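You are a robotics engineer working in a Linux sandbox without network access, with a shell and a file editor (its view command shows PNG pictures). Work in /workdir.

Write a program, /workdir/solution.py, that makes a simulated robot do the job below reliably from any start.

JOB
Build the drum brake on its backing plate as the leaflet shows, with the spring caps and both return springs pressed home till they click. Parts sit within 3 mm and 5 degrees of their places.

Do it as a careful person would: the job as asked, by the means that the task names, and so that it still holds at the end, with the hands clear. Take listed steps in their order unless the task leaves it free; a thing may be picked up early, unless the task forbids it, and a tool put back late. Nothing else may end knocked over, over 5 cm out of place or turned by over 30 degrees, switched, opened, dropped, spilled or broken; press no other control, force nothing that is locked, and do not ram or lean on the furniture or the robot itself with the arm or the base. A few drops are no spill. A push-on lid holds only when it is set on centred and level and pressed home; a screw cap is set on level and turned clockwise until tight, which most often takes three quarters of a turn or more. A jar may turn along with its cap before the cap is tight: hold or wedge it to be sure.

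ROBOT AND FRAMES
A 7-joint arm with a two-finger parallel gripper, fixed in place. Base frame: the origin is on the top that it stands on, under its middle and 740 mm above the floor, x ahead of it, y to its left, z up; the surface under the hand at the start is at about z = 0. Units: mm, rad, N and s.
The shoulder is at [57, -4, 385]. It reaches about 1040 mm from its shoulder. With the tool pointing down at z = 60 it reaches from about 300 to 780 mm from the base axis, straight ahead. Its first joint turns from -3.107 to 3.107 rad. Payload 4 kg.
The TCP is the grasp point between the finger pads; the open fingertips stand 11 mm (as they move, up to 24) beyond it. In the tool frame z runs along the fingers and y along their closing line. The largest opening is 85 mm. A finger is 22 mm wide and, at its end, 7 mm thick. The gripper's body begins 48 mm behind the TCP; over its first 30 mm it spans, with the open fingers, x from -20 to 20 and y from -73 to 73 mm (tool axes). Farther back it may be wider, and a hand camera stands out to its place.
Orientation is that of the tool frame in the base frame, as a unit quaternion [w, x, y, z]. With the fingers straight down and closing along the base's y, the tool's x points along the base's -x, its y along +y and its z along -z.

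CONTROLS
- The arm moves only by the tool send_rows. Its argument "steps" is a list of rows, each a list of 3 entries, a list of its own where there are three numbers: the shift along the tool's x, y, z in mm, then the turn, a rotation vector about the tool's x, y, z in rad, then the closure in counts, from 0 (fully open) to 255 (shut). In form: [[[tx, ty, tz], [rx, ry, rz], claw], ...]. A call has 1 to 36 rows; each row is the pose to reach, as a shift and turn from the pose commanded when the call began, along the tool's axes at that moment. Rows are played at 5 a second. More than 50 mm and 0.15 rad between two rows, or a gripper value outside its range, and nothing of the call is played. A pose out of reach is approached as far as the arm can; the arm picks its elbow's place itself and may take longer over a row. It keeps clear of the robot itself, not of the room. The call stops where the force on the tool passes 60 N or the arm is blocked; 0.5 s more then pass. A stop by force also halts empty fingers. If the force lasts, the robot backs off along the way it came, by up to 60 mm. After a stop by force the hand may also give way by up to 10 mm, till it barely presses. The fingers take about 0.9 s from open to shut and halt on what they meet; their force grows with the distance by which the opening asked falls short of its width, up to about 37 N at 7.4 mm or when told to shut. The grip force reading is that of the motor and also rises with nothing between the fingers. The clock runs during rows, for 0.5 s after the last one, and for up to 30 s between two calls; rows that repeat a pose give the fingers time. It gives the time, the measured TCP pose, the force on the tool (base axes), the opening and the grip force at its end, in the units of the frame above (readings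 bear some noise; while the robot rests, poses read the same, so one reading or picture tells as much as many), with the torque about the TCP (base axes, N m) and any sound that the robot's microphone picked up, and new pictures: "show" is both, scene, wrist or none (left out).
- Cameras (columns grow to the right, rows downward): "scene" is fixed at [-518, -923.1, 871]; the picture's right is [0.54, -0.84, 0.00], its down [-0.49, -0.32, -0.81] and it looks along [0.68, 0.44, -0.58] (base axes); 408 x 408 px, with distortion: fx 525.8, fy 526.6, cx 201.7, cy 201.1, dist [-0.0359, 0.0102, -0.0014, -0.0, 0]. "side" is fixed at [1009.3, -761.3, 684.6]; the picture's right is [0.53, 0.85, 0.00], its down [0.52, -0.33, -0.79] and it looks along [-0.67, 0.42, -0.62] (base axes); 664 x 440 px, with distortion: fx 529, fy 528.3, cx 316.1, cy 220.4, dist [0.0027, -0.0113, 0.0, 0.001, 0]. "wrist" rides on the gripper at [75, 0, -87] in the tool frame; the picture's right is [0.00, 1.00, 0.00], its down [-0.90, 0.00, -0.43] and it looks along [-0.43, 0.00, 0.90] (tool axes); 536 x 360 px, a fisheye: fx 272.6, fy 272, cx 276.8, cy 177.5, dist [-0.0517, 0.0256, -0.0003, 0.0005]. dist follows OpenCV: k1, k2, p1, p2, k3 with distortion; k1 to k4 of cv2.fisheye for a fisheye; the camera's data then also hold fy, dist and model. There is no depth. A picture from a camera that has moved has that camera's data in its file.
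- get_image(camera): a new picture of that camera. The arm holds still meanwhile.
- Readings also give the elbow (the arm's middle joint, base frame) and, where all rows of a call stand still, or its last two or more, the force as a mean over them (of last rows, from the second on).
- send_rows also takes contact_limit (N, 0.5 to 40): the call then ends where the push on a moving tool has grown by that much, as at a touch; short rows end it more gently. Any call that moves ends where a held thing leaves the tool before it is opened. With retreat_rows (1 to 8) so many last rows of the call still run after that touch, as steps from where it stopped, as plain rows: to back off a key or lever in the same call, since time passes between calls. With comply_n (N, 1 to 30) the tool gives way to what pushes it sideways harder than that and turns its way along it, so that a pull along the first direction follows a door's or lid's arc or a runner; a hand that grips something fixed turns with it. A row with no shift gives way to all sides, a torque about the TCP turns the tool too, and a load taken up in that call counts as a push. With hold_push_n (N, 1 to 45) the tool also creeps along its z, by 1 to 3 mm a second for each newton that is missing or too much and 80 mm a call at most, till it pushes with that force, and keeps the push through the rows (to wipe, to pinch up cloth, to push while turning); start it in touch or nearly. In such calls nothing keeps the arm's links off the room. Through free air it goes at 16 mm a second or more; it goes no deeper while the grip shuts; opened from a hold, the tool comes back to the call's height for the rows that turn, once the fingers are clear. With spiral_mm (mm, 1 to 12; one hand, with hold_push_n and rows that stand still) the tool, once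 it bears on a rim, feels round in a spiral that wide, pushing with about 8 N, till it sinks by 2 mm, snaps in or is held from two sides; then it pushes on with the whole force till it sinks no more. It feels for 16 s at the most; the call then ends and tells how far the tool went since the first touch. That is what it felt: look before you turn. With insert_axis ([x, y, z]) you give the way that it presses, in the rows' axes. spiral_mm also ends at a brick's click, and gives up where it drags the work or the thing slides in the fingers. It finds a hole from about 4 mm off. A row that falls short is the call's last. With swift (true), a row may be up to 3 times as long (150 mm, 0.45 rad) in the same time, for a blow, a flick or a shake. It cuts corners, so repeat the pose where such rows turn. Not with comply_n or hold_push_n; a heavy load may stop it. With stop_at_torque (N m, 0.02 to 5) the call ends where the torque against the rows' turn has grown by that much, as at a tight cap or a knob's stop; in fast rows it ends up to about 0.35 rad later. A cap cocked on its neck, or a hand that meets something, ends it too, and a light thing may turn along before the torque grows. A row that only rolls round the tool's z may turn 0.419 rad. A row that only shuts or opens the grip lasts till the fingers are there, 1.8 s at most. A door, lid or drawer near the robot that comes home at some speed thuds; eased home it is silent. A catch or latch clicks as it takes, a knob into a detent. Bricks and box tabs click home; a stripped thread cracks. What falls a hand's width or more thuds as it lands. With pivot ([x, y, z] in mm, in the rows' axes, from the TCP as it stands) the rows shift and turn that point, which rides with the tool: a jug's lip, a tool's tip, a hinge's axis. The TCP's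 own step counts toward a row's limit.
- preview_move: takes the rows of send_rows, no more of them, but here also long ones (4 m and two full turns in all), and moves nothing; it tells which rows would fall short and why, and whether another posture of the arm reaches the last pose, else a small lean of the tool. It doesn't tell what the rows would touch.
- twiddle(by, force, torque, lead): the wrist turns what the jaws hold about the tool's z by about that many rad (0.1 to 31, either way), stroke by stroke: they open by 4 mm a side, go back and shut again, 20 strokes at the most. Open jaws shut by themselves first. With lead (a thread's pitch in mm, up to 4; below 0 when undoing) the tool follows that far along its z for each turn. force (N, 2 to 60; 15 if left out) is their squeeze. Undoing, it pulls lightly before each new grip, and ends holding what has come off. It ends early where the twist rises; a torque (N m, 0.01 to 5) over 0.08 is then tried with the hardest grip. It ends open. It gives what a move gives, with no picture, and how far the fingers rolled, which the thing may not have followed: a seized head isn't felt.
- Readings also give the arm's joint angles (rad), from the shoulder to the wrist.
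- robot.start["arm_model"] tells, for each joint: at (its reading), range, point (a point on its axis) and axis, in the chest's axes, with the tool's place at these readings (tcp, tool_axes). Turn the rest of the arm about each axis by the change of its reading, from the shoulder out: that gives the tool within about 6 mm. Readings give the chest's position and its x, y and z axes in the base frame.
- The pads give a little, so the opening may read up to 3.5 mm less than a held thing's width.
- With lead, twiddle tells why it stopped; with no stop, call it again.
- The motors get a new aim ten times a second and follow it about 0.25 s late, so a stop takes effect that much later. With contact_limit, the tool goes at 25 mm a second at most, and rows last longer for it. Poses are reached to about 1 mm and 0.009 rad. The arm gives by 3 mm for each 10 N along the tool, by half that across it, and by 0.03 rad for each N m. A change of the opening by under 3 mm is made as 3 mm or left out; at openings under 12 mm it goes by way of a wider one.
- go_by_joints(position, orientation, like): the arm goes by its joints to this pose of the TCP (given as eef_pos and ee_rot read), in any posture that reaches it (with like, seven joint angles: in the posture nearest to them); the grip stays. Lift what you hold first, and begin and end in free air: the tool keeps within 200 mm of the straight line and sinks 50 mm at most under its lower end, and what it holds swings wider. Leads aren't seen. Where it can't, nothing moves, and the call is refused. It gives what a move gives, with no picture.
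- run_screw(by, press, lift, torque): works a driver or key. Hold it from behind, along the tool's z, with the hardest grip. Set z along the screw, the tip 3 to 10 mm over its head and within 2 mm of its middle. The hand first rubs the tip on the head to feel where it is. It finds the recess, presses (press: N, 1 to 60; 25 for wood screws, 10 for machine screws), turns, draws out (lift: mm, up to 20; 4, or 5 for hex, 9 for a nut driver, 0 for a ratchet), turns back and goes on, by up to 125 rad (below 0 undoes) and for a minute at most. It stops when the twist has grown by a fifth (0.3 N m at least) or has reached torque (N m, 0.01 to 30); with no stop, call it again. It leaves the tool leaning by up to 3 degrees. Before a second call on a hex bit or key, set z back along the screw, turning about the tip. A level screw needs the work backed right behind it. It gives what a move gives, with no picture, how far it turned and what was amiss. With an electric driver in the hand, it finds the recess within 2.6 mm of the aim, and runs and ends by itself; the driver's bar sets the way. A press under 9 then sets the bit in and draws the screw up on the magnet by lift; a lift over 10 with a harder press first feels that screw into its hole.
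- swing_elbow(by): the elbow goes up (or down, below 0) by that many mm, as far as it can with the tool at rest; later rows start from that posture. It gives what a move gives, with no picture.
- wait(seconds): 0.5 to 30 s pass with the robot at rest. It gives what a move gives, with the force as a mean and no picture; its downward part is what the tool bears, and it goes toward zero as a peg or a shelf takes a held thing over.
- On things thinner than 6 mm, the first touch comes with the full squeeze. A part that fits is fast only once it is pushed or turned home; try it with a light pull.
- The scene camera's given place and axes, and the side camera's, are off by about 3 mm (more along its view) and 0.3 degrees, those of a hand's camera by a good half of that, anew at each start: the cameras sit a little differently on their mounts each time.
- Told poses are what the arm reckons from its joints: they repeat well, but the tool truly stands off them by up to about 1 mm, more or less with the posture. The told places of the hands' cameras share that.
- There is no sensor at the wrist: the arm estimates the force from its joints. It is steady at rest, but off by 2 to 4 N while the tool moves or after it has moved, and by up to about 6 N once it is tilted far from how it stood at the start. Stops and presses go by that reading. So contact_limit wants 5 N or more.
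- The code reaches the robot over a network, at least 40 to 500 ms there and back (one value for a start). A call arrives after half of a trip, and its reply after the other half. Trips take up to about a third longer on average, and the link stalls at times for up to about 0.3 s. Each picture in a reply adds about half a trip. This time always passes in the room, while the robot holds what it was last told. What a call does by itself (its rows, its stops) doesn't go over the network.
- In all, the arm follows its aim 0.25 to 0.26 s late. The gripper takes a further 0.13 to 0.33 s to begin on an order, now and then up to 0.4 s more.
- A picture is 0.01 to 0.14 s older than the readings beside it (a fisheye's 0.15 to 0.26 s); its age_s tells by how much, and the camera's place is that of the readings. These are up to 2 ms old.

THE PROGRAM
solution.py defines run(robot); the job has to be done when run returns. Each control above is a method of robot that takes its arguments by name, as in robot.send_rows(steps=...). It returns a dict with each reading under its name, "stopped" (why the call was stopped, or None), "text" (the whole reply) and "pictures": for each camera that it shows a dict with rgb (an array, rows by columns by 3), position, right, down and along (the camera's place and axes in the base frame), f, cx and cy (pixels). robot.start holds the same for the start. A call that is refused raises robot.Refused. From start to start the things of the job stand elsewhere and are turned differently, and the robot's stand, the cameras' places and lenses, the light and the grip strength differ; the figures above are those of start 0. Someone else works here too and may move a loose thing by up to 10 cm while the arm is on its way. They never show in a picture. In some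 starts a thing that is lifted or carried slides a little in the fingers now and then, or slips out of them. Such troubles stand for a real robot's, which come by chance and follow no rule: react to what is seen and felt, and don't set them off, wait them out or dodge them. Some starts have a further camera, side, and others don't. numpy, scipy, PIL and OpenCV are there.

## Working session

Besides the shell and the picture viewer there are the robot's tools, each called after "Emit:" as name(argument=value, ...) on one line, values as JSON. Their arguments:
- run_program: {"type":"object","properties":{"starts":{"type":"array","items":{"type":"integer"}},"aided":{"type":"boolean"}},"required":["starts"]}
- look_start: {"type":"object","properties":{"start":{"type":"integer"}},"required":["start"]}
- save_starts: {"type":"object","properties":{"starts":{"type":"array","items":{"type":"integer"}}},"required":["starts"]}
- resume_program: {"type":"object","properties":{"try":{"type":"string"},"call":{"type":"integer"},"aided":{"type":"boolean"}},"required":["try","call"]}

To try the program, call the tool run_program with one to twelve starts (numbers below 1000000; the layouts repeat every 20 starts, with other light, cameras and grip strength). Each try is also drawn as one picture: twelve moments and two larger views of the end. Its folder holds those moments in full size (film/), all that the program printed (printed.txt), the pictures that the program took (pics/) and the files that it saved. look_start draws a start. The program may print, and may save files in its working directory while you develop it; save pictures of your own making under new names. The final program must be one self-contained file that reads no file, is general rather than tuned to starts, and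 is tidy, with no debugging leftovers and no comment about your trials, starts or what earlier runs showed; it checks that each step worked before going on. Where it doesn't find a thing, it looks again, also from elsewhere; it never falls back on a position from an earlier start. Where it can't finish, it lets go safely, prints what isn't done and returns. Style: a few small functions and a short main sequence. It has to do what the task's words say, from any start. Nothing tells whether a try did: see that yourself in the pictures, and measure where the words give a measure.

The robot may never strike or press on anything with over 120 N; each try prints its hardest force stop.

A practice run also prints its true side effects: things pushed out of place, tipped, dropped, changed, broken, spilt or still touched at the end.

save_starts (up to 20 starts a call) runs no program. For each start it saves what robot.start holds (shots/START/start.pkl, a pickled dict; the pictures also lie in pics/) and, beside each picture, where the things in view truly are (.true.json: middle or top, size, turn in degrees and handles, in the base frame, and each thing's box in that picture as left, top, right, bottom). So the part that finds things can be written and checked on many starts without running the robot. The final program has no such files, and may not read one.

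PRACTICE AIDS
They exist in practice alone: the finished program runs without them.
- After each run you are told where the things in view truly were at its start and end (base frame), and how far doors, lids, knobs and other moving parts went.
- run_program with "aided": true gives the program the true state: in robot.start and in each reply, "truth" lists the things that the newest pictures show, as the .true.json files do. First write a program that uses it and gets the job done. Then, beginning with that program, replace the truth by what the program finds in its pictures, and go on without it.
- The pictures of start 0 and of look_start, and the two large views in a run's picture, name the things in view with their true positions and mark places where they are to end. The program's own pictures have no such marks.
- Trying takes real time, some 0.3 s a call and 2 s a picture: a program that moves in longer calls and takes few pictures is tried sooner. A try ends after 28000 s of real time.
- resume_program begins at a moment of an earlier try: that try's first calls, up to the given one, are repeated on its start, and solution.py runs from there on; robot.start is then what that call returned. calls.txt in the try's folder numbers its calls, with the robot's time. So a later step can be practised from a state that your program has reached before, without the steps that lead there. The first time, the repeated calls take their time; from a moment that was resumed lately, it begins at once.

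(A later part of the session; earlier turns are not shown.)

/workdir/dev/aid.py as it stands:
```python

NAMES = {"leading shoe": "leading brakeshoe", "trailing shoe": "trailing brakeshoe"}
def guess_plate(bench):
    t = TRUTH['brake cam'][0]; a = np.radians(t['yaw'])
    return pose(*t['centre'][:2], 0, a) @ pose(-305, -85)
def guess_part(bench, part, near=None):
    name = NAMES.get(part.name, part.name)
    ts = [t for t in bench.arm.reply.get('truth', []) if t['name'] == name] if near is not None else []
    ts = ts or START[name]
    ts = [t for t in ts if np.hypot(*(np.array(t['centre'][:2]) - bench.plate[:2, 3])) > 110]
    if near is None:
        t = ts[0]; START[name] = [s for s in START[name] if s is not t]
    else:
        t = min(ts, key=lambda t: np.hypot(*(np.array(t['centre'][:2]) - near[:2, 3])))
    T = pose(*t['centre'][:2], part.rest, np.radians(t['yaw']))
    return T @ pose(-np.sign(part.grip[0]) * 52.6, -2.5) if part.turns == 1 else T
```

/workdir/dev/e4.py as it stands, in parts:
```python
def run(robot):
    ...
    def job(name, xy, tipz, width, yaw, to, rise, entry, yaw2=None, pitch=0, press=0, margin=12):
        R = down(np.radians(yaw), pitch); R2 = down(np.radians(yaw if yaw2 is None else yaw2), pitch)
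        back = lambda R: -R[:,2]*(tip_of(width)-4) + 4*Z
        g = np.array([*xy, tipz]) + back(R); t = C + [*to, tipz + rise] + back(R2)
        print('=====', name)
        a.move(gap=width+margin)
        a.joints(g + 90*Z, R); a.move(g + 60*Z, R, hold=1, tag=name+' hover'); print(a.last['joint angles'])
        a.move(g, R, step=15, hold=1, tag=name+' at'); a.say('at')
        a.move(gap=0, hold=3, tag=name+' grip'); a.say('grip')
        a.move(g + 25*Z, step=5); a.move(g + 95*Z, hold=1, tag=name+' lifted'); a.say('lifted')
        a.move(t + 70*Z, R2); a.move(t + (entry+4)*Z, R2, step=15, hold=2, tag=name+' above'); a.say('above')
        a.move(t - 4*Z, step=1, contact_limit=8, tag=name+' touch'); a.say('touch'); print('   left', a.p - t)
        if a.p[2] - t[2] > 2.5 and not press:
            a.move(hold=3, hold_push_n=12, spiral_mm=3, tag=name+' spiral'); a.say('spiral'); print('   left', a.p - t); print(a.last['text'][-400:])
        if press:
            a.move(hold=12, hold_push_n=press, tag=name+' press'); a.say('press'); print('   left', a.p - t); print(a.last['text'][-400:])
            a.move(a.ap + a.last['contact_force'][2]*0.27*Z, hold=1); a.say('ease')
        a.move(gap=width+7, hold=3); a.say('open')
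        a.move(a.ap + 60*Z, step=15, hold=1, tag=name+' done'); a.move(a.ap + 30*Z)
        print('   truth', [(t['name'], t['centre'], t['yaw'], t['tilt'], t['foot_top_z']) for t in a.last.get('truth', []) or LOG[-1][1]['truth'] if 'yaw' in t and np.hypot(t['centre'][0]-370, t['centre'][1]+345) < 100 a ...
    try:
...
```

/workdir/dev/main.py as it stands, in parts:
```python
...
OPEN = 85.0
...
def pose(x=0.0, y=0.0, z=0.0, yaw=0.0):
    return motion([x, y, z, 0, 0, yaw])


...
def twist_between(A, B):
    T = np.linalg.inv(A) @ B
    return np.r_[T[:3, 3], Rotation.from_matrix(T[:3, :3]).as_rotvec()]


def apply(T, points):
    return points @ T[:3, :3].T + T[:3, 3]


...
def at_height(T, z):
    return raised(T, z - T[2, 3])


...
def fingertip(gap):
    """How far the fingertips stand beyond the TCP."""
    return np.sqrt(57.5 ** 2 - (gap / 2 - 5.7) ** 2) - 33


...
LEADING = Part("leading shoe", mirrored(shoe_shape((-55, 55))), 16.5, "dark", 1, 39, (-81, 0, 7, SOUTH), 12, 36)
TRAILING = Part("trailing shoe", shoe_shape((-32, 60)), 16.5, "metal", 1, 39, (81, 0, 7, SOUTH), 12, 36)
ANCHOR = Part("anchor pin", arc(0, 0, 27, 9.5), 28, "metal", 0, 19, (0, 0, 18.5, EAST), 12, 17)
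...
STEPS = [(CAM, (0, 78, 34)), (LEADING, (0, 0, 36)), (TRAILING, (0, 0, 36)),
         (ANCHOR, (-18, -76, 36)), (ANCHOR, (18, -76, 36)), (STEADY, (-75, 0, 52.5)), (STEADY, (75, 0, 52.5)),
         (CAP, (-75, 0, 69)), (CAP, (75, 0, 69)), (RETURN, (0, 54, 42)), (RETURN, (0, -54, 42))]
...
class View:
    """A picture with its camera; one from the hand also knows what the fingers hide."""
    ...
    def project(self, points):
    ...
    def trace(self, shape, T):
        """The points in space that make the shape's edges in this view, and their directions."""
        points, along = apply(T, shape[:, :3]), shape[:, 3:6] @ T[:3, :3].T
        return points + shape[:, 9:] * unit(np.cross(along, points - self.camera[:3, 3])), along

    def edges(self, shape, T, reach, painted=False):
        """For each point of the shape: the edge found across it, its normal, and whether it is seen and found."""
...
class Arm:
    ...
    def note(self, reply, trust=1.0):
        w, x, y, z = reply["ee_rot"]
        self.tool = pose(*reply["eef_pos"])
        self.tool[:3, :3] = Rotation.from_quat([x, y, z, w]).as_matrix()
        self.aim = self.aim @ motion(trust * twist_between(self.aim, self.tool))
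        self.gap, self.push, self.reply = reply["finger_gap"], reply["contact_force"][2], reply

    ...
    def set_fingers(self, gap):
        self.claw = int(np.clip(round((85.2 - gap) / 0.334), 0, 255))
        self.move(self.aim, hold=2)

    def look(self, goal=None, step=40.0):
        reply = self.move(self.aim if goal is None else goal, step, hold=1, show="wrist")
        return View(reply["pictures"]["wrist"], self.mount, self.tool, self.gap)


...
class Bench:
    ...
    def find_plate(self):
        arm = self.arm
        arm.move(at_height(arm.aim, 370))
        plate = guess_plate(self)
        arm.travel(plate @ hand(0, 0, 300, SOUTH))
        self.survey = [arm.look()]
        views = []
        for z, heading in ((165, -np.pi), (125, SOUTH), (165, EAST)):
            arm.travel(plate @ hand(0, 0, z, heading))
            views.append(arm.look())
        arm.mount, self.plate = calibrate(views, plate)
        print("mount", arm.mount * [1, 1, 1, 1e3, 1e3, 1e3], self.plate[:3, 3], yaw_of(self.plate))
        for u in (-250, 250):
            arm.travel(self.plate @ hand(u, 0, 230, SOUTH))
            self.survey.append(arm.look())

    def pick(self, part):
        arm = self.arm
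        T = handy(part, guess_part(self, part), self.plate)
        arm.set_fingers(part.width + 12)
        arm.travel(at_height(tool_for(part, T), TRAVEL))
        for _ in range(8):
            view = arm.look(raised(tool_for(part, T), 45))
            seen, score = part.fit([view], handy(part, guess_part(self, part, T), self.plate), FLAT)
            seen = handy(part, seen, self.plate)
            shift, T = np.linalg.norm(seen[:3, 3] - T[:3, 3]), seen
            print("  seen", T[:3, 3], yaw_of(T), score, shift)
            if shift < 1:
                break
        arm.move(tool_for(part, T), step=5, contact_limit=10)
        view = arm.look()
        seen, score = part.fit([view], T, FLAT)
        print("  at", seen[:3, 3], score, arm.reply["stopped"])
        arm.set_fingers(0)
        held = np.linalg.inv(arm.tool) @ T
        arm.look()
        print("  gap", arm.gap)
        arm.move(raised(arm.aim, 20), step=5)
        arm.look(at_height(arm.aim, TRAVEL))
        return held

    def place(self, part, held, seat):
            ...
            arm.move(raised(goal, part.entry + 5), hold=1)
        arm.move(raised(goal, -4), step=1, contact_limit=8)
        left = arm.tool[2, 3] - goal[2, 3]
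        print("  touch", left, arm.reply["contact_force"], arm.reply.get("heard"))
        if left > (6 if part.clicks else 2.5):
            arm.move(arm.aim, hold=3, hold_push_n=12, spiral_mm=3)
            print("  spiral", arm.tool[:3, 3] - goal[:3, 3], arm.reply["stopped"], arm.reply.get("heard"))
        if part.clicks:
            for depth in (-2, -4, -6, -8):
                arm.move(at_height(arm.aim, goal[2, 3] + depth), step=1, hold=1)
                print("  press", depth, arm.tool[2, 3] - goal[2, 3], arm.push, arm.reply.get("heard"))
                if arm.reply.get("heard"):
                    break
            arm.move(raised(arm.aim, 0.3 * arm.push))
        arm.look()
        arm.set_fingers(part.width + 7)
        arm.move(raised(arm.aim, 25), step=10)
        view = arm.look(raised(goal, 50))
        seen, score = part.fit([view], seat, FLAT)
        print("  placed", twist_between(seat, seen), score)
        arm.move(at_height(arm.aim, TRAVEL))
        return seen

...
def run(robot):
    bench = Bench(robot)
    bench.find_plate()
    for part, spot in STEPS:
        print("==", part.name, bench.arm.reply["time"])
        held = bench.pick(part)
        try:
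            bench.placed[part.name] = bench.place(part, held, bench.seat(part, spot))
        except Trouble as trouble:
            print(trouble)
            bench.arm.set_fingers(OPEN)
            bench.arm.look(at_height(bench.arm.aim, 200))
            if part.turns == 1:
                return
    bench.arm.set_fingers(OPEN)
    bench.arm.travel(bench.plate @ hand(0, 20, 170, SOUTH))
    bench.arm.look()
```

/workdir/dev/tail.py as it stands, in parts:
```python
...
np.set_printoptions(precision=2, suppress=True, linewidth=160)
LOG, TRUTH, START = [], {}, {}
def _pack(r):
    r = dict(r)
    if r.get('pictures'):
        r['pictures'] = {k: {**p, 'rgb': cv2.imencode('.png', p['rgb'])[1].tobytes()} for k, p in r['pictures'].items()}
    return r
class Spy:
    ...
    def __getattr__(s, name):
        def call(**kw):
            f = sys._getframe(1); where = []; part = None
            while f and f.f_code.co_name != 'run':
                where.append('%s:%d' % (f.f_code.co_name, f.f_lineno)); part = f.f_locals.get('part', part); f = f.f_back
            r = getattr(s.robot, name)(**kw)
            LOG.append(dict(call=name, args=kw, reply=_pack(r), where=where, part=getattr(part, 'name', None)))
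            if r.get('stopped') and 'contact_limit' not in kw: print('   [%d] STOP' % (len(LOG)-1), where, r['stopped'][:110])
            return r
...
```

```bash
cd /workdir; python - <<'EOF'
s=open('dev/main.py').read()
def rep(a,b,n=1):
    global s
    assert s.count(a)>=1,a
    s=s.replace(a,b)
rep("for depth in (-2, -4, -6, -8):","for depth in range(-3, -19, -3):")
rep('''                if arm.reply.get("heard"):''','''                if arm.reply.get("heard") or arm.push > 32 or arm.tool[2, 3] < goal[2, 3] - 5:''')
rep('''            bench.arm.set_fingers(OPEN)
            bench.arm.look(at_height(bench.arm.aim, 200))
''','''            bench.arm.set_fingers(OPEN)
            bench.arm.look(at_height(bench.arm.aim, 200))
            print([t for t in robot.get_image(camera="side")["truth"] if part.name.split()[0] in t["name"]])
''')
rep('''        arm.look()
        print("  gap"''','''        print("  gap"''')
rep('''        arm.look()
        arm.set_fingers(part.width + 7)''','''        arm.set_fingers(part.width + 7)''')
open('dev/main.py','w').write(s)
s=open('dev/tail.py').read()
rep("LOG, TRUTH, START = [], {}, {}\n","""LOG, TRUTH, START = [], {}, {}
_print = print
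def print(*a):
    a = [round(float(x), 3) if isinstance(x, (float, np.floating)) else x for x in a]
    with open('out.txt', 'a') as f: _print('[%d]' % (len(LOG)-1), *a, file=f)
""")
rep("print('   [%d] STOP' % (len(LOG)-1), where","print('   STOP', where")
rep("if r.get('stopped') and 'contact_limit' not in kw:","if r.get('heard') and r['heard'] != 'snap': print('   HEARD', r['heard'])\n            if r.get('stopped') and 'changed by as much' not in r['stopped']:")
open('dev/tail.py','w').write(s)
EOF
cat dev/main.py dev/aid.py dev/tail.py > solution.py; python -c "import solution"
```

```text
(no output)
```

Emit:
run_program(starts=[2,3,4,5,6,7,8,10,11,12], aided=true)

```text
start 2: the program ran to its end; ended at 404 s after 200 calls; force stops 0; side effects: none; picture: runs/008_start2/film.png
truly, at the start (base frame, mm): brake cam middle [310.0, 625.0, 30.0], turned 90.0 degrees; leading brakeshoe middle [402.0, 129.0, 27.0], turned 90.0 degrees; anchor pin middle [370.0, 600.0, 26.0], turned 90.0 degrees; steady spring middle [310.0, 40.0, 20.0], turned 90.0 degrees; trailing brakeshoe middle [403.0, 511.0, 27.0], turned 90.0 degrees; anchor pin middle [370.0, 652.0, 26.0], turned 90.0 degrees; steady spring middle [310.0, -12.0, 20.0], turned 90.0 degrees; spring cap middle [367.0, 40.0, 17.0], turned 90.0 degrees; return spring middle [472.0, 15.0, 25.0], turned 180.0 degrees; spring cap middle [367.0, -12.0, 17.0], turned 90.0 degrees; return spring middle [472.0, 625.0, 25.0], turned 180.0 degrees; brake leaflet middle [133.0, 370.0, 133.0], turned 86.0 degrees; backing plate middle [395.0, 320.0, 47.0], turned 90.0 degrees; brake board middle [405.0, 320.0, 12.0], turned 90.0 degrees; blue shorts middle [205.0, 824.0, 33.0], its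 own corners (two of the hem, then the upper outer ends) [[213.0, 877.0, 1.0], [96.0, 871.0, 1.0], [82.0, 763.0, 3.0], [231.0, 736.0, 3.0]], the middle of its top edge [127.0, 808.0, 1.0], 18% lying open
truly, at the end (base frame, mm): brake cam middle [318.0, 320.0, 53.0], turned 90.0 degrees; leading brakeshoe middle [393.0, 268.0, 51.0], turned 90.0 degrees; anchor pin middle [472.0, 302.0, 50.0], turned 90.0 degrees; steady spring middle [395.0, 245.0, 61.0], turned 90.0 degrees; trailing brakeshoe middle [393.0, 373.0, 51.0], turned 90.0 degrees; anchor pin middle [472.0, 338.0, 50.0], turned 90.0 degrees; steady spring middle [397.0, 395.0, 61.0], turned 90.0 degrees; spring cap middle [395.0, 245.0, 74.0], turned 90.0 degrees; return spring middle [341.0, 320.0, 54.0], turned 90.0 degrees; spring cap middle [395.0, 395.0, 74.0], turned 90.0 degrees; return spring middle [449.0, 320.0, 54.0], turned 90.0 degrees; backing plate middle [395.0, 320.0, 47.0], turned 90.0 degrees; brake board middle [405.0, 320.0, 12.0], turned 90.0 degrees; brake leaflet middle [133.0, 370.0, 133.0], turned 86.0 degrees

start 3: the program ran to its end; ended at 394 s after 201 calls; force stops 0; side effects: none; picture: runs/008_start3/film.png
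truly, at the start (base frame, mm): brake cam middle [310.0, 625.0, 30.0], turned 90.0 degrees; leading brakeshoe middle [402.0, 129.0, 27.0], turned 90.0 degrees; anchor pin middle [370.0, 600.0, 26.0], turned 90.0 degrees; steady spring middle [310.0, 40.0, 20.0], turned 90.0 degrees; trailing brakeshoe middle [403.0, 511.0, 27.0], turned 90.0 degrees; anchor pin middle [370.0, 652.0, 26.0], turned 90.0 degrees; steady spring middle [310.0, -12.0, 20.0], turned 90.0 degrees; spring cap middle [367.0, 40.0, 17.0], turned 90.0 degrees; return spring middle [472.0, 15.0, 25.0], turned 180.0 degrees; spring cap middle [367.0, -12.0, 17.0], turned 90.0 degrees; return spring middle [472.0, 625.0, 25.0], turned 180.0 degrees; brake leaflet middle [123.0, 356.0, 133.0], turned 87.0 degrees; backing plate middle [395.0, 320.0, 47.0], turned 90.0 degrees; brake board middle [405.0, 320.0, 12.0], turned 90.0 degrees; blue shorts middle [205.0, 824.0, 33.0], its own corners (two of the hem, then the upper outer ends) [[213.0, 877.0, 1.0], [96.0, 871.0, 1.0], [82.0, 763.0, 3.0], [231.0, 736.0, 3.0]], the middle of its top edge [127.0, 808.0, 1.0], 18% lying open
truly, at the end (base frame, mm): brake cam middle [317.0, 320.0, 53.0], turned 90.0 degrees; leading brakeshoe middle [393.0, 268.0, 51.0], turned 90.0 degrees; anchor pin middle [472.0, 302.0, 50.0], turned 90.0 degrees; steady spring middle [396.0, 245.0, 61.0], turned 90.0 degrees; trailing brakeshoe middle [393.0, 373.0, 51.0], turned 90.0 degrees; anchor pin middle [472.0, 338.0, 50.0], turned 90.0 degrees; steady spring middle [396.0, 395.0, 61.0], turned 91.0 degrees; spring cap middle [395.0, 245.0, 74.0], turned 90.0 degrees; return spring middle [341.0, 320.0, 54.0], turned 90.0 degrees; spring cap middle [395.0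, 395.0, 74.0], turned 90.0 degrees; return spring middle [449.0, 320.0, 54.0], turned 90.0 degrees; backing plate middle [395.0, 320.0, 47.0], turned 90.0 degrees; brake board middle [405.0, 320.0, 12.0], turned 90.0 degrees; brake leaflet middle [123.0, 356.0, 133.0], turned 87.0 degrees

start 4: the program ran to its end; ended at 473 s after 203 calls; force stops 0; side effects: none; picture: runs/008_start4/film.png
truly, at the start (base frame, mm): brake cam middle [675.0, -260.0, 30.0], turned 0.0 degrees; leading brakeshoe middle [179.0, -352.0, 27.0], turned 0.0 degrees; anchor pin middle [650.0, -320.0, 26.0], turned 0.0 degrees; steady spring middle [90.0, -260.0, 20.0], turned 0.0 degrees; trailing brakeshoe middle [560.0, -353.0, 27.0], turned 0.0 degrees; anchor pin middle [702.0, -320.0, 26.0], turned 0.0 degrees; steady spring middle [38.0, -260.0, 20.0], turned 0.0 degrees; spring cap middle [90.0, -317.0, 17.0], turned 0.0 degrees; return spring middle [65.0, -422.0, 25.0], turned 90.0 degrees; spring cap middle [38.0, -317.0, 17.0], turned 0.0 degrees; return spring middle [675.0, -422.0, 25.0], turned 90.0 degrees; backing plate middle [370.0, -345.0, 47.0], turned 0.0 degrees; brake board middle [370.0, -355.0, 12.0], turned 0.0 degrees
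truly, at the end (base frame, mm): brake cam middle [370.0, -268.0, 53.0], turned 0.0 degrees; leading brakeshoe middle [317.0, -343.0, 51.0], turned 0.0 degrees; anchor pin middle [352.0, -421.0, 50.0], turned 0.0 degrees; steady spring middle [295.0, -345.0, 61.0], turned 0.0 degrees; trailing brakeshoe middle [423.0, -343.0, 51.0], turned 0.0 degrees; anchor pin middle [388.0, -422.0, 50.0], turned 0.0 degrees; steady spring middle [445.0, -347.0, 61.0], turned 0.0 degrees; spring cap middle [295.0, -345.0, 74.0], turned 0.0 degrees; return spring middle [370.0, -291.0, 54.0], turned 0.0 degrees; spring cap middle [445.0, -345.0, 74.0], turned 0.0 degrees; return spring middle [370.0, -399.0, 54.0], turned 0.0 degrees; backing plate middle [370.0, -345.0, 47.0], turned 0.0 degrees; brake board middle [370.0, -355.0, 12.0], turned 0.0 degrees; brake leaflet middle [489.0, -57.0, 133.0], turned 5.0 degrees

start 5: the program ran to its end; ended at 432 s after 199 calls; force stops 0; side effects: none; picture: runs/008_start5/film.png
truly, at the start (base frame, mm): brake cam middle [310.0, 625.0, 30.0], turned 90.0 degrees; leading brakeshoe middle [402.0, 130.0, 27.0], turned 90.0 degrees; anchor pin middle [370.0, 600.0, 26.0], turned 90.0 degrees; steady spring middle [310.0, 40.0, 20.0], turned 90.0 degrees; trailing brakeshoe middle [402.0, 511.0, 27.0], turned 90.0 degrees; anchor pin middle [370.0, 652.0, 26.0], turned 90.0 degrees; steady spring middle [310.0, -12.0, 20.0], turned 90.0 degrees; spring cap middle [367.0, 40.0, 17.0], turned 90.0 degrees; return spring middle [472.0, 15.0, 25.0], turned 180.0 degrees; spring cap middle [367.0, -12.0, 17.0], turned 90.0 degrees; return spring middle [472.0, 625.0, 25.0], turned 180.0 degrees; backing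 plate middle [395.0, 320.0, 47.0], turned 90.0 degrees; brake board middle [405.0, 320.0, 12.0], turned 90.0 degrees
truly, at the end (base frame, mm): brake cam middle [317.0, 320.0, 53.0], turned 90.0 degrees; leading brakeshoe middle [393.0, 268.0, 51.0], turned 90.0 degrees; anchor pin middle [472.0, 303.0, 50.0], turned 90.0 degrees; steady spring middle [396.0, 246.0, 61.0], turned 90.0 degrees; trailing brakeshoe middle [392.0, 374.0, 51.0], turned 90.0 degrees; anchor pin middle [471.0, 339.0, 50.0], turned 90.0 degrees; steady spring middle [396.0, 396.0, 61.0], turned 90.0 degrees; spring cap middle [395.0, 245.0, 74.0], turned 90.0 degrees; return spring middle [341.0, 320.0, 54.0], turned 91.0 degrees; spring cap middle [395.0, 395.0, 74.0], turned 90.0 degrees; return spring middle [449.0, 320.0, 54.0], turned 91.0 degrees; backing plate middle [395.0, 320.0, 47.0], turned 90.0 degrees; brake board middle [405.0, 320.0, 12.0], turned 90.0 degrees; brake leaflet middle [117.0, 359.0, 133.0], turned 92.0 degrees; caliper board middle [195.0, 190.0, -182.0], turned 90.0 degrees

start 6: the program ran to its end; ended at 463 s after 203 calls; force stops 0; side effects: none; picture: runs/008_start6/film.png
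truly, at the start (base frame, mm): brake cam middle [675.0, -260.0, 30.0], turned 0.0 degrees; leading brakeshoe middle [179.0, -352.0, 27.0], turned 0.0 degrees; anchor pin middle [650.0, -320.0, 26.0], turned 0.0 degrees; steady spring middle [90.0, -260.0, 20.0], turned 0.0 degrees; trailing brakeshoe middle [561.0, -352.0, 27.0], turned 0.0 degrees; anchor pin middle [702.0, -320.0, 26.0], turned 0.0 degrees; steady spring middle [38.0, -260.0, 20.0], turned 0.0 degrees; spring cap middle [90.0, -317.0, 17.0], turned 0.0 degrees; return spring middle [65.0, -422.0, 25.0], turned 90.0 degrees; spring cap middle [38.0, -317.0, 17.0], turned 0.0 degrees; return spring middle [675.0, -422.0, 25.0], turned 90.0 degrees; backing plate middle [370.0, -345.0, 47.0], turned 0.0 degrees; brake board middle [370.0, -355.0, 12.0], turned 0.0 degrees
truly, at the end (base frame, mm): brake cam middle [371.0, -267.0, 53.0], turned 0.0 degrees; leading brakeshoe middle [318.0, -343.0, 51.0], turned 0.0 degrees; anchor pin middle [353.0, -421.0, 50.0], turned 0.0 degrees; steady spring middle [296.0, -345.0, 61.0], turned 0.0 degrees; trailing brakeshoe middle [423.0, -343.0, 51.0], turned 0.0 degrees; anchor pin middle [388.0, -421.0, 50.0], turned 1.0 degrees; steady spring middle [446.0, -345.0, 61.0], turned 0.0 degrees; spring cap middle [296.0, -345.0, 74.0], turned 0.0 degrees; return spring middle [371.0, -291.0, 54.0], turned 0.0 degrees; spring cap middle [446.0, -345.0, 74.0], turned 0.0 degrees; return spring middle [371.0, -399.0, 54.0], turned 0.0 degrees; backing plate middle [371.0, -345.0, 47.0], turned 0.0 degrees; brake board middle [370.0, -355.0, 12.0], turned 0.0 degrees; brake leaflet middle [409.0, -92.0, 133.0], turned 2.0 degrees

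start 7: the program ran to its end; ended at 405 s after 203 calls; force stops 0; side effects: none; picture: runs/008_start7/film.png
truly, at the start (base frame, mm): brake cam middle [675.0, -260.0, 30.0], turned 0.0 degrees; leading brakeshoe middle [179.0, -352.0, 27.0], turned 0.0 degrees; anchor pin middle [650.0, -320.0, 26.0], turned 0.0 degrees; steady spring middle [90.0, -260.0, 20.0], turned 0.0 degrees; trailing brakeshoe middle [561.0, -352.0, 27.0], turned 0.0 degrees; anchor pin middle [702.0, -320.0, 26.0], turned 0.0 degrees; steady spring middle [38.0, -260.0, 20.0], turned 0.0 degrees; spring cap middle [90.0, -317.0, 17.0], turned 0.0 degrees; return spring middle [65.0, -422.0, 25.0], turned 90.0 degrees; spring cap middle [38.0, -317.0, 17.0], turned 0.0 degrees; return spring middle [675.0, -422.0, 25.0], turned 90.0 degrees; backing plate middle [370.0, -345.0, 47.0], turned 0.0 degrees; brake board middle [370.0, -355.0, 12.0], turned 0.0 degrees
truly, at the end (base frame, mm): brake cam middle [370.0, -267.0, 53.0], turned 0.0 degrees; leading brakeshoe middle [317.0, -343.0, 51.0], turned 0.0 degrees; anchor pin middle [352.0, -422.0, 50.0], turned 0.0 degrees; steady spring middle [295.0, -346.0, 61.0], turned 0.0 degrees; trailing brakeshoe middle [423.0, -343.0, 51.0], turned 0.0 degrees; anchor pin middle [388.0, -422.0, 50.0], turned 0.0 degrees; steady spring middle [445.0, -346.0, 61.0], turned 1.0 degrees; spring cap middle [295.0, -345.0, 74.0], turned 0.0 degrees; return spring middle [370.0, -291.0, 54.0], turned 0.0 degrees; spring cap middle [445.0, -345.0, 74.0], turned 0.0 degrees; return spring middle [370.0, -399.0, 54.0], turned 0.0 degrees; backing plate middle [370.0, -345.0, 47.0], turned 0.0 degrees; brake board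 middle [370.0, -355.0, 12.0], turned 0.0 degrees; brake leaflet middle [351.0, -57.0, 133.0], turned -9.0 degrees; caliper board middle [240.0, -145.0, -182.0], turned 0.0 degrees

start 8: the program ran to its end; ended at 430 s after 203 calls; force stops 0; side effects: none; picture: runs/008_start8/film.png
truly, at the start (base frame, mm): brake cam middle [310.0, 625.0, 30.0], turned 90.0 degrees; leading brakeshoe middle [402.0, 129.0, 27.0], turned 90.0 degrees; anchor pin middle [370.0, 600.0, 26.0], turned 90.0 degrees; steady spring middle [310.0, 40.0, 20.0], turned 90.0 degrees; trailing brakeshoe middle [403.0, 511.0, 27.0], turned 90.0 degrees; anchor pin middle [370.0, 652.0, 26.0], turned 90.0 degrees; steady spring middle [310.0, -12.0, 20.0], turned 90.0 degrees; spring cap middle [367.0, 40.0, 17.0], turned 90.0 degrees; return spring middle [472.0, 15.0, 25.0], turned 180.0 degrees; spring cap middle [367.0, -12.0, 17.0], turned 90.0 degrees; return spring middle [472.0, 625.0, 25.0], turned 180.0 degrees; backing plate middle [395.0, 320.0, 47.0], turned 90.0 degrees; brake board middle [405.0, 320.0, 12.0], turned 90.0 degrees
truly, at the end (base frame, mm): brake cam middle [318.0, 320.0, 53.0], turned 90.0 degrees; leading brakeshoe middle [393.0, 268.0, 51.0], turned 90.0 degrees; anchor pin middle [472.0, 302.0, 50.0], turned 90.0 degrees; steady spring middle [395.0, 246.0, 61.0], turned 90.0 degrees; trailing brakeshoe middle [393.0, 373.0, 51.0], turned 90.0 degrees; anchor pin middle [472.0, 338.0, 50.0], turned 90.0 degrees; steady spring middle [396.0, 395.0, 61.0], turned 91.0 degrees; spring cap middle [395.0, 245.0, 74.0], turned 90.0 degrees; return spring middle [342.0, 320.0, 54.0], turned 90.0 degrees; spring cap middle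 [396.0, 395.0, 74.0], turned 90.0 degrees; return spring middle [450.0, 320.0, 54.0], turned 90.0 degrees; backing plate middle [396.0, 320.0, 47.0], turned 90.0 degrees; brake board middle [405.0, 320.0, 12.0], turned 90.0 degrees; brake leaflet middle [130.0, 385.0, 133.0], turned 86.0 degrees; caliper board middle [195.0, 190.0, -182.0], turned 90.0 degrees

start 10: the program ran to its end; ended at 417 s after 199 calls; force stops 0; side effects: none; picture: runs/008_start10/film.png
truly, at the start (base frame, mm): brake cam middle [675.0, -260.0, 30.0], turned 0.0 degrees; leading brakeshoe middle [179.0, -352.0, 27.0], turned 0.0 degrees; anchor pin middle [650.0, -320.0, 26.0], turned 0.0 degrees; steady spring middle [90.0, -260.0, 20.0], turned 0.0 degrees; trailing brakeshoe middle [560.0, -353.0, 27.0], turned 0.0 degrees; anchor pin middle [702.0, -320.0, 26.0], turned 0.0 degrees; steady spring middle [38.0, -260.0, 20.0], turned 0.0 degrees; spring cap middle [90.0, -317.0, 17.0], turned 0.0 degrees; return spring middle [65.0, -422.0, 25.0], turned 90.0 degrees; spring cap middle [38.0, -317.0, 17.0], turned 0.0 degrees; return spring middle [675.0, -422.0, 25.0], turned 90.0 degrees; backing plate middle [370.0, -345.0, 47.0], turned 0.0 degrees; brake board middle [370.0, -355.0, 12.0], turned 0.0 degrees
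truly, at the end (base frame, mm): brake cam middle [370.0, -268.0, 53.0], turned 0.0 degrees; leading brakeshoe middle [318.0, -344.0, 51.0], turned 0.0 degrees; anchor pin middle [352.0, -422.0, 50.0], turned 0.0 degrees; steady spring middle [296.0, -345.0, 61.0], turned 0.0 degrees; trailing brakeshoe middle [423.0, -343.0, 51.0], turned 0.0 degrees; anchor pin middle [388.0, -421.0, 50.0], turned 0.0 degrees; steady spring middle [446.0, -347.0, 61.0], turned 0.0 degrees; spring cap middle [295.0, -346.0, 74.0], turned 0.0 degrees; return spring middle [370.0, -292.0, 54.0], turned 1.0 degrees; spring cap middle [445.0, -346.0, 74.0], turned 0.0 degrees; return spring middle [370.0, -400.0, 54.0], turned 1.0 degrees; backing plate middle [370.0, -346.0, 47.0], turned 0.0 degrees; brake board middle [370.0, -355.0, 12.0], turned 0.0 degrees; brake leaflet middle [439.0, -71.0, 133.0], turned 7.0 degrees

start 11: the program ran to its end; ended at 446 s after 205 calls; force stops 0; side effects: none; picture: runs/008_start11/film.png
truly, at the start (base frame, mm): brake cam middle [675.0, -260.0, 30.0], turned 0.0 degrees; leading brakeshoe middle [179.0, -352.0, 27.0], turned 0.0 degrees; anchor pin middle [650.0, -320.0, 26.0], turned 0.0 degrees; steady spring middle [90.0, -260.0, 20.0], turned 0.0 degrees; trailing brakeshoe middle [560.0, -353.0, 27.0], turned 0.0 degrees; anchor pin middle [702.0, -320.0, 26.0], turned 0.0 degrees; steady spring middle [38.0, -260.0, 20.0], turned 0.0 degrees; spring cap middle [90.0, -317.0, 17.0], turned 0.0 degrees; return spring middle [65.0, -422.0, 25.0], turned 90.0 degrees; spring cap middle [38.0, -317.0, 17.0], turned 0.0 degrees; return spring middle [675.0, -422.0, 25.0], turned 90.0 degrees; backing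 plate middle [370.0, -345.0, 47.0], turned 0.0 degrees; brake board middle [370.0, -355.0, 12.0], turned 0.0 degrees; brake leaflet middle [433.0, -80.0, 133.0], turned 6.0 degrees
truly, at the end (base frame, mm): brake cam middle [371.0, -267.0, 53.0], turned -1.0 degrees; leading brakeshoe middle [318.0, -343.0, 51.0], turned 0.0 degrees; anchor pin middle [352.0, -421.0, 50.0], turned 0.0 degrees; steady spring middle [296.0, -346.0, 61.0], turned 0.0 degrees; trailing brakeshoe middle [423.0, -343.0, 51.0], turned 0.0 degrees; anchor pin middle [388.0, -421.0, 50.0], turned 0.0 degrees; steady spring middle [446.0, -346.0, 61.0], turned 0.0 degrees; spring cap middle [295.0, -345.0, 74.0], turned 0.0 degrees; return spring middle [370.0, -292.0, 54.0], turned 0.0 degrees; spring cap middle [445.0, -346.0, 74.0], turned 0.0 degrees; return spring middle [370.0, -400.0, 54.0], turned 0.0 degrees; backing plate middle [370.0, -346.0, 47.0], turned 0.0 degrees; brake board middle [370.0, -355.0, 12.0], turned 0.0 degrees; brake leaflet middle [433.0, -80.0, 133.0], turned 6.0 degrees; caliper board middle [240.0, -145.0, -182.0], turned 0.0 degrees

start 12: the program ran to its end; ended at 386 s after 199 calls; force stops 0; side effects: none; picture: runs/008_start12/film.png
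truly, at the start (base frame, mm): brake cam middle [675.0, -260.0, 30.0], turned 0.0 degrees; leading brakeshoe middle [179.0, -352.0, 27.0], turned 0.0 degrees; anchor pin middle [650.0, -320.0, 26.0], turned 0.0 degrees; steady spring middle [90.0, -260.0, 20.0], turned 0.0 degrees; trailing brakeshoe middle [560.0, -353.0, 27.0], turned 0.0 degrees; anchor pin middle [702.0, -320.0, 26.0], turned 0.0 degrees; steady spring middle [38.0, -260.0, 20.0], turned 0.0 degrees; spring cap middle [90.0, -317.0, 17.0], turned 0.0 degrees; return spring middle [65.0, -422.0, 25.0], turned 90.0 degrees; spring cap middle [38.0, -317.0, 17.0], turned 0.0 degrees; return spring middle [675.0, -422.0, 25.0], turned 90.0 degrees; backing plate middle [370.0, -345.0, 47.0], turned 0.0 degrees; brake board middle [370.0, -355.0, 12.0], turned 0.0 degrees; brake leaflet middle [489.0, -79.0, 133.0], turned 1.0 degrees
truly, at the end (base frame, mm): brake cam middle [370.0, -268.0, 53.0], turned 0.0 degrees; leading brakeshoe middle [318.0, -343.0, 51.0], turned 0.0 degrees; anchor pin middle [352.0, -422.0, 50.0], turned 0.0 degrees; steady spring middle [295.0, -345.0, 61.0], turned 0.0 degrees; trailing brakeshoe middle [423.0, -344.0, 51.0], turned 0.0 degrees; anchor pin middle [388.0, -422.0, 50.0], turned 0.0 degrees; steady spring middle [446.0, -346.0, 61.0], turned 0.0 degrees; spring cap middle [295.0, -345.0, 74.0], turned 0.0 degrees; return spring middle [370.0, -291.0, 54.0], turned -1.0 degrees; spring cap middle [445.0, -346.0, 74.0], turned 0.0 degrees; return spring middle [370.0, -399.0, 54.0], turned 0.0 degrees; backing plate middle [370.0, -345.0, 47.0], turned 0.0 degrees; brake board middle [370.0, -355.0, 12.0], turned 0.0 degrees; brake leaflet middle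 [489.0, -79.0, 133.0], turned 1.0 degrees
```

```bash
cd /workdir; cat > dev/logs.py <<'EOF'
import sys, glob, pickle, os; sys.path.insert(0,'/workdir/dev')
import numpy as np, cv2
import main as M
from main import *
import geo
np.set_printoptions(precision=2, suppress=True, linewidth=170)
def tool_of(r):
    w,x,y,z=r['ee_rot']; T=pose(*r['eef_pos']); T[:3,:3]=Rotation.from_quat([x,y,z,w]).as_matrix(); return T
def load(d): return pickle.load(open(f'/workdir/runs/{d}/log.pkl','rb'))
def dirs(pat): return sorted((os.path.basename(d) for p in pat.split() for d in glob.glob('/workdir/runs/'+p) if os.path.exists(d+'/log.pkl')), key=lambda d:(d[:3],int(d.split('start')[1])))
def pic(r, cam='wrist'):
    p=dict(r['pictures'][cam]); p['rgb']=cv2.imdecode(np.frombuffer(p['rgb'],np.uint8),1); return p
def mount_of(L,F):
    i,cam=F[-1]['views'][0]; return twist_between(View(pic(L[i]['reply'])).told,cam)
def view(L,i,m=np.zeros(6)):
    r=L[i]['reply']; v=View(pic(r),m,tool_of(r),r['finger_gap']); v.index=i; return v
def draw(v,shape,T,size=300,half=None,paint=False,gain=1,text=''):
    pts,_=v.trace(shape,T); u=v.project(pts); seen=v.edges(shape,T,2)[2]; u0=np.round((u.min(0)+u.max(0))/2)
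    h=half or int(max((u.max(0)-u.min(0)).max()/2+12,30)); s=size/(2*h+1)
    src=np.clip(v.paint+110,0,255).astype(np.uint8)[...,None].repeat(3,2) if paint else np.clip(v.picture['rgb']*float(gain),0,255).astype(np.uint8)
    im=cv2.resize(cv2.getRectSubPix(src,(2*h+1,2*h+1),tuple(map(float,u0))),(size,size),interpolation=cv2.INTER_CUBIC)
    for q,k in zip((u-u0+h+.5)*s-.5,seen):
        if k: cv2.circle(im,(int(q[0]*16),int(q[1]*16)),14,(255,0,255),-1,cv2.LINE_AA,4)
    cv2.putText(im,text,(2,12),0,.4,(255,255,0),1)
    return im
TN={"leading shoe": "leading brakeshoe", "trailing shoe": "trailing brakeshoe"}
def truth_pose(part,t):
    T=pose(*t['centre'][:2],t['foot_top_z'][0],np.radians(t['yaw']))
    return T @ pose(-np.sign(part.grip[0]) * 52.6, -2.5) if part.turns == 1 else T
PARTS={p.name:p for p,_ in STEPS}
def plate_of(d):
    L,F=load(d); t=[t for t in L[0]['reply'].get('truth',[]) if t['name']=='brake cam']
    A=abs(t[0]['yaw'])<1 if t else L[-1]['reply']['eef_pos'][1]<0
    return pose(370,-345) if A else pose(395,320,0,np.pi/2)
EOF
for d in runs/008*; do echo $d $(grep -c snap $d/out.txt) $(tail -1 $d/out.txt); grep -E "spiral|HEARD|STOP|lost" $d/out.txt | grep -v "STOP.*it sank" | cut -c1-120; awk '/seen/ && $NF>4' $d/out.txt; done
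python - <<'EOF'
import sys; sys.path.insert(0,'dev')
from logs import *
for d in dirs('007* 008*'):
    L,F=load(d); out=[]
    cur=None
    for i,e in enumerate(L):
        r=e['reply']
        if e['part'] and r.get('truth') and r['gripper_force']>20:
            T=tool_of(r); ts=[t for t in r['truth'] if t['name']==TN.get(e['part'],e['part'])]
            if not ts: continue
            t=min(ts,key=lambda t:np.linalg.norm(np.array(t['centre'])-T[:3,3]))
            loc=np.r_[apply(np.linalg.inv(T),np.array(t['centre'])),t['tilt']]
            p=PARTS[e['part']]; exp=np.array([{1:-2.5}.get(p.turns,0),{'leading shoe':-28.4,'trailing shoe':28.4}.get(p.name,0),fingertip(p.width)+p.grip[2]-{'brake cam':18.5,'anchor pin':14,'steady spring':8,'spring cap':5,'return spring':12}.get(p.name,15),0])
            dd=loc-exp
            if abs(dd).max()>1.9: print(d,i,e['part'],e['where'][-1],dd,r['finger_gap'])
EOF
```

```text
runs/008_start10 4 [199] calls 200 real 770.131 cpu 6.304
runs/008_start11 4 [205] calls 206 real 854.875 cpu 6.755
[25]   spiral [-0.62  0.55  3.1 ] stopped in row 4: it sank and bears again, or is held from two sides; the commanded po
runs/008_start12 4 [199] calls 200 real 724.5 cpu 6.416
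runs/008_start2 4 [200] calls 201 real 756.531 cpu 6.579
runs/008_start3 4 [201] calls 202 real 728.495 cpu 6.743
runs/008_start4 4 [203] calls 204 real 822.153 cpu 6.817
runs/008_start5 4 [199] calls 200 real 792.413 cpu 6.365
runs/008_start6 4 [203] calls 204 real 835.616 cpu 6.38
[87]   spiral [-1.11 -0.84 -0.3 ] stopped in row 4: it sank and bears again, or is held from two sides; the commanded po
runs/008_start7 4 [203] calls 204 real 757.476 cpu 6.758
runs/008_start8 4 [203] calls 204 real 777.054 cpu 6.669
007_start0 62 trailing shoe place:387 [-0.53 -2.05  0.61  0.  ] 39.2
007_start0 196 return spring place:406 [ 1.34 -0.8  -2.31  0.  ] 54.0
007_start0 197 return spring place:410 [ 0.41 -0.83 -2.11  0.  ] 54.0
007_start0 198 return spring place:411 [ 0.41 -0.83 -2.11  0.  ] 54.0
007_start0 210 return spring pick:375 [-0.8  -0.51  0.39  3.  ] 54.0
007_start0 211 return spring pick:377 [-0.8  -0.51  0.39  3.  ] 54.0
007_start0 212 return spring pick:379 [-0.88 -0.11  0.28  3.  ] 54.0
007_start0 213 return spring pick:380 [-0.94 -0.31 -0.03  3.  ] 54.0
007_start0 214 return spring place:386 [-1.42 -1.    0.81  3.  ] 54.0
007_start0 215 return spring place:387 [-1.39 -0.57  0.51  3.  ] 54.0
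007_start0 216 return spring place:398 [-1.95 -0.8   0.44  0.  ] 54.0
007_start0 220 return spring place:406 [-1.65 -0.24 -2.04  0.  ] 54.0
007_start1 180 return spring pick:375 [-0.1  -0.33 -0.01  2.  ] 54.1
007_start1 181 return spring pick:377 [-0.1  -0.33 -0.01  2.  ] 54.1
007_start1 182 return spring pick:379 [-0.1   0.07 -0.51  2.  ] 54.1
007_start1 183 return spring pick:380 [ 0.21  0.66 -0.11  2.  ] 54.1
007_start1 184 return spring place:386 [0.95 0.09 1.89 2.  ] 54.1
007_start1 185 return spring place:387 [ 1.   -0.16  0.99  2.  ] 54.1
007_start1 190 return spring place:406 [-0.1   0.34 -1.91  0.  ] 54.1
007_start1 191 return spring place:410 [-0.1   0.34 -1.91  0.  ] 54.1
007_start1 192 return spring place:411 [-0.1   0.34 -1.91  0.  ] 54.1
007_start1 202 return spring pick:375 [-2.62  0.5  -0.23  0.  ] 54.1
007_start1 203 return spring pick:377 [-2.62  0.5  -0.23  0.  ] 54.1
007_start1 204 return spring pick:379 [-2.79  0.2  -0.46  0.  ] 54.1
007_start1 205 return spring pick:380 [-2.89 -0.3   0.14  0.  ] 54.1
007_start1 206 return spring place:386 [-2.55  0.   -0.62  0.  ] 54.1
007_start1 207 return spring place:387 [-2.63 -0.24 -0.23  0.  ] 54.1
007_start1 208 return spring place:398 [-2.16  0.26  0.05  0.  ] 54.1
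007_start1 209 return spring place:406 [-2.19  0.3  -0.05  0.  ] 54.1
007_start1 210 return spring place:406 [-2.32  0.5  -0.17  0.  ] 54.1
007_start1 211 return spring place:406 [-2.83 -0.35 -1.06  0.  ] 54.1
007_start1 212 return spring place:406 [-2.01 -0.35 -1.73  0.  ] 54.1
007_start1 213 return spring place:410 [-2.85 -0.49 -1.58  0.  ] 54.1
007_start1 214 return spring place:411 [-2.75 -0.59 -1.56  0.  ] 54.1
008_start2 82 anchor pin pick:375 [-0.03  0.14  0.93  2.  ] 18.7
008_start2 83 anchor pin pick:378 [ 0.07 -0.26  1.23  2.  ] 18.7
008_start2 84 anchor pin pick:379 [-0.15 -0.56  1.23  2.  ] 18.7
008_start2 85 anchor pin place:385 [ 0.46 -0.26  1.03  2.  ] 18.7
008_start2 86 anchor pin place:386 [-0.13 -0.26  0.63  2.  ] 18.7
008_start2 87 anchor pin place:397 [0.07 0.14 0.53 2.  ] 18.7
008_start2 164 return spring pick:375 [-0.2  -0.1   0.09  2.  ] 54.1
008_start2 165 return spring pick:378 [-0.3  -0.3   0.29  2.  ] 54.1
008_start2 166 return spring pick:379 [-0.4   0.04 -0.11  2.  ] 54.1
008_start2 167 return spring place:385 [ 0.11 -0.05 -0.41  2.  ] 54.1
008_start2 168 return spring place:386 [ 0.45 -0.56 -0.21  2.  ] 54.1
008_start3 82 anchor pin pick:375 [0.34 0.14 0.33 2.  ] 19.2
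008_start3 83 anchor pin pick:378 [ 0.38 -0.5   0.12  2.  ] 19.2
008_start3 84 anchor pin pick:379 [0.08 0.26 0.43 2.  ] 19.2
008_start3 85 anchor pin place:385 [0.79 0.06 0.33 2.  ] 19.2
008_start3 86 anchor pin place:386 [-0.38 -0.2   0.12  2.  ] 19.2
008_start3 87 anchor pin place:397 [ 0.02 -0.5   0.13  2.  ] 19.2
008_start3 166 return spring pick:375 [1.3  0.16 0.09 2.  ] 54.1
008_start3 167 return spring pick:378 [1.27 0.23 0.69 2.  ] 54.1
008_start3 168 return spring pick:379 [ 1.3  -0.04  0.39  2.  ] 54.1
008_start3 169 return spring place:385 [ 1.95 -0.01 -0.21  2.  ] 54.1
008_start3 170 return spring place:386 [1.8  0.18 0.69 2.  ] 54.1
008_start3 171 return spring place:397 [ 2.19 -0.57  0.09  0.  ] 54.1
008_start3 172 return spring place:405 [ 2.05 -0.52 -0.21  0.  ] 54.1
008_start3 173 return spring place:405 [ 2.   -0.32 -0.31  0.  ] 54.1
008_start5 170 return spring place:405 [-0.91 -0.41 -1.91  0.  ] 54.0
008_start5 171 return spring place:405 [-0.51  0.1  -1.91  0.  ] 54.0
008_start5 172 return spring place:409 [-0.52  0.2  -1.91  0.  ] 54.0
008_start5 191 return spring place:405 [-1.12  0.31 -1.93  0.  ] 54.0
008_start5 192 return spring place:409 [-1.12  0.26 -1.93  0.  ] 54.0
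008_start6 53 trailing shoe place:385 [ 1.47 -1.91  0.12  0.  ] 39.4
008_start6 155 spring cap place:405 [-1.3  -0.26 -6.44  0.  ] 19.9
008_start6 156 spring cap place:409 [-1.33 -0.23 -6.44  0.  ] 19.9
008_start6 175 return spring place:405 [-1.04  0.   -1.91  0.  ] 53.8
008_start6 176 return spring place:409 [-1.07 -0.03 -1.91  0.  ] 53.8
008_start6 192 return spring place:405 [-1.98 -0.73  0.65  0.  ] 53.8
008_start7 173 return spring place:405 [ 0.33  0.33 -1.91  0.  ] 54.1
008_start8 83 anchor pin pick:375 [ 0.84 -0.16 -0.08  2.  ] 19.2
008_start8 84 anchor pin pick:378 [ 0.84 -0.06 -0.88  2.  ] 19.2
008_start8 85 anchor pin pick:379 [ 0.64 -0.26 -0.27  2.  ] 19.2
008_start8 86 anchor pin place:385 [ 0.74 -0.46 -0.57  2.  ] 19.2
008_start8 87 anchor pin place:386 [ 0.84  0.14 -0.08  2.  ] 19.2
008_start8 88 anchor pin place:397 [ 1.14 -0.26 -0.48  2.  ] 19.2
008_start8 166 return spring pick:375 [0.2  0.36 0.09 2.  ] 54.1
008_start8 167 return spring pick:378 [ 0.11  0.67 -0.11  2.  ] 54.1
008_start8 168 return spring pick:379 [ 0.1   0.37 -0.11  2.  ] 54.1
008_start8 169 return spring place:385 [ 0.1   0.16 -0.01  2.  ] 54.1
008_start8 170 return spring place:386 [ 0.1  -0.49  0.19  2.  ] 54.1
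008_start11 23 brake cam place:386 [-0.2   0.48  3.1   0.  ] 12.1
008_start11 24 brake cam place:397 [0.1  0.17 2.6  0.  ] 12.1
008_start11 25 brake cam place:401 [0.53 0.03 2.71 1.  ] 12.1
008_start11 39 leading shoe place:386 [-1.92  0.88  3.32  0.  ] 39.2
008_start11 40 leading shoe place:396 [-0.96  1.49  4.02  3.  ] 39.2
008_start11 41 leading shoe place:397 [-1.87  0.46  3.52  2.  ] 39.2
008_start11 83 anchor pin pick:375 [0.5  0.56 0.42 2.  ] 19.1
008_start11 84 anchor pin pick:378 [0.4  0.56 0.62 2.  ] 19.1
008_start11 85 anchor pin pick:379 [0.   0.06 0.43 2.  ] 19.1
008_start11 86 anchor pin place:385 [0.69 0.36 0.03 2.  ] 19.1
008_start11 87 anchor pin place:386 [0.1  1.16 0.62 2.  ] 19.1
008_start11 156 spring cap place:405 [-1.26  0.19 -5.44  0.  ] 20.0
008_start11 157 spring cap place:409 [-1.26  0.19 -5.54  0.  ] 20.0
008_start11 167 return spring pick:375 [-0.49 -0.41 -0.41  3.  ] 53.9
008_start11 168 return spring pick:378 [-0.19 -0.41 -0.01  3.  ] 53.9
008_start11 169 return spring pick:379 [-0.79  0.29 -0.21  3.  ] 53.9
008_start11 170 return spring place:385 [ 0.04  0.   -0.91  3.  ] 53.9
008_start11 171 return spring place:386 [ 0.04  0.46 -0.81  3.  ] 53.9
008_start12 164 return spring pick:375 [-0.3   0.25 -0.11  2.  ] 54.0
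008_start12 165 return spring pick:378 [-0.2   0.05 -0.31  2.  ] 54.0
008_start12 166 return spring pick:379 [-0.3   0.05 -0.51  2.  ] 54.0
008_start12 167 return spring place:385 [1.54 0.81 0.09 2.  ] 54.0
008_start12 168 return spring place:386 [ 1.04  0.62 -0.31  2.  ] 54.0
```

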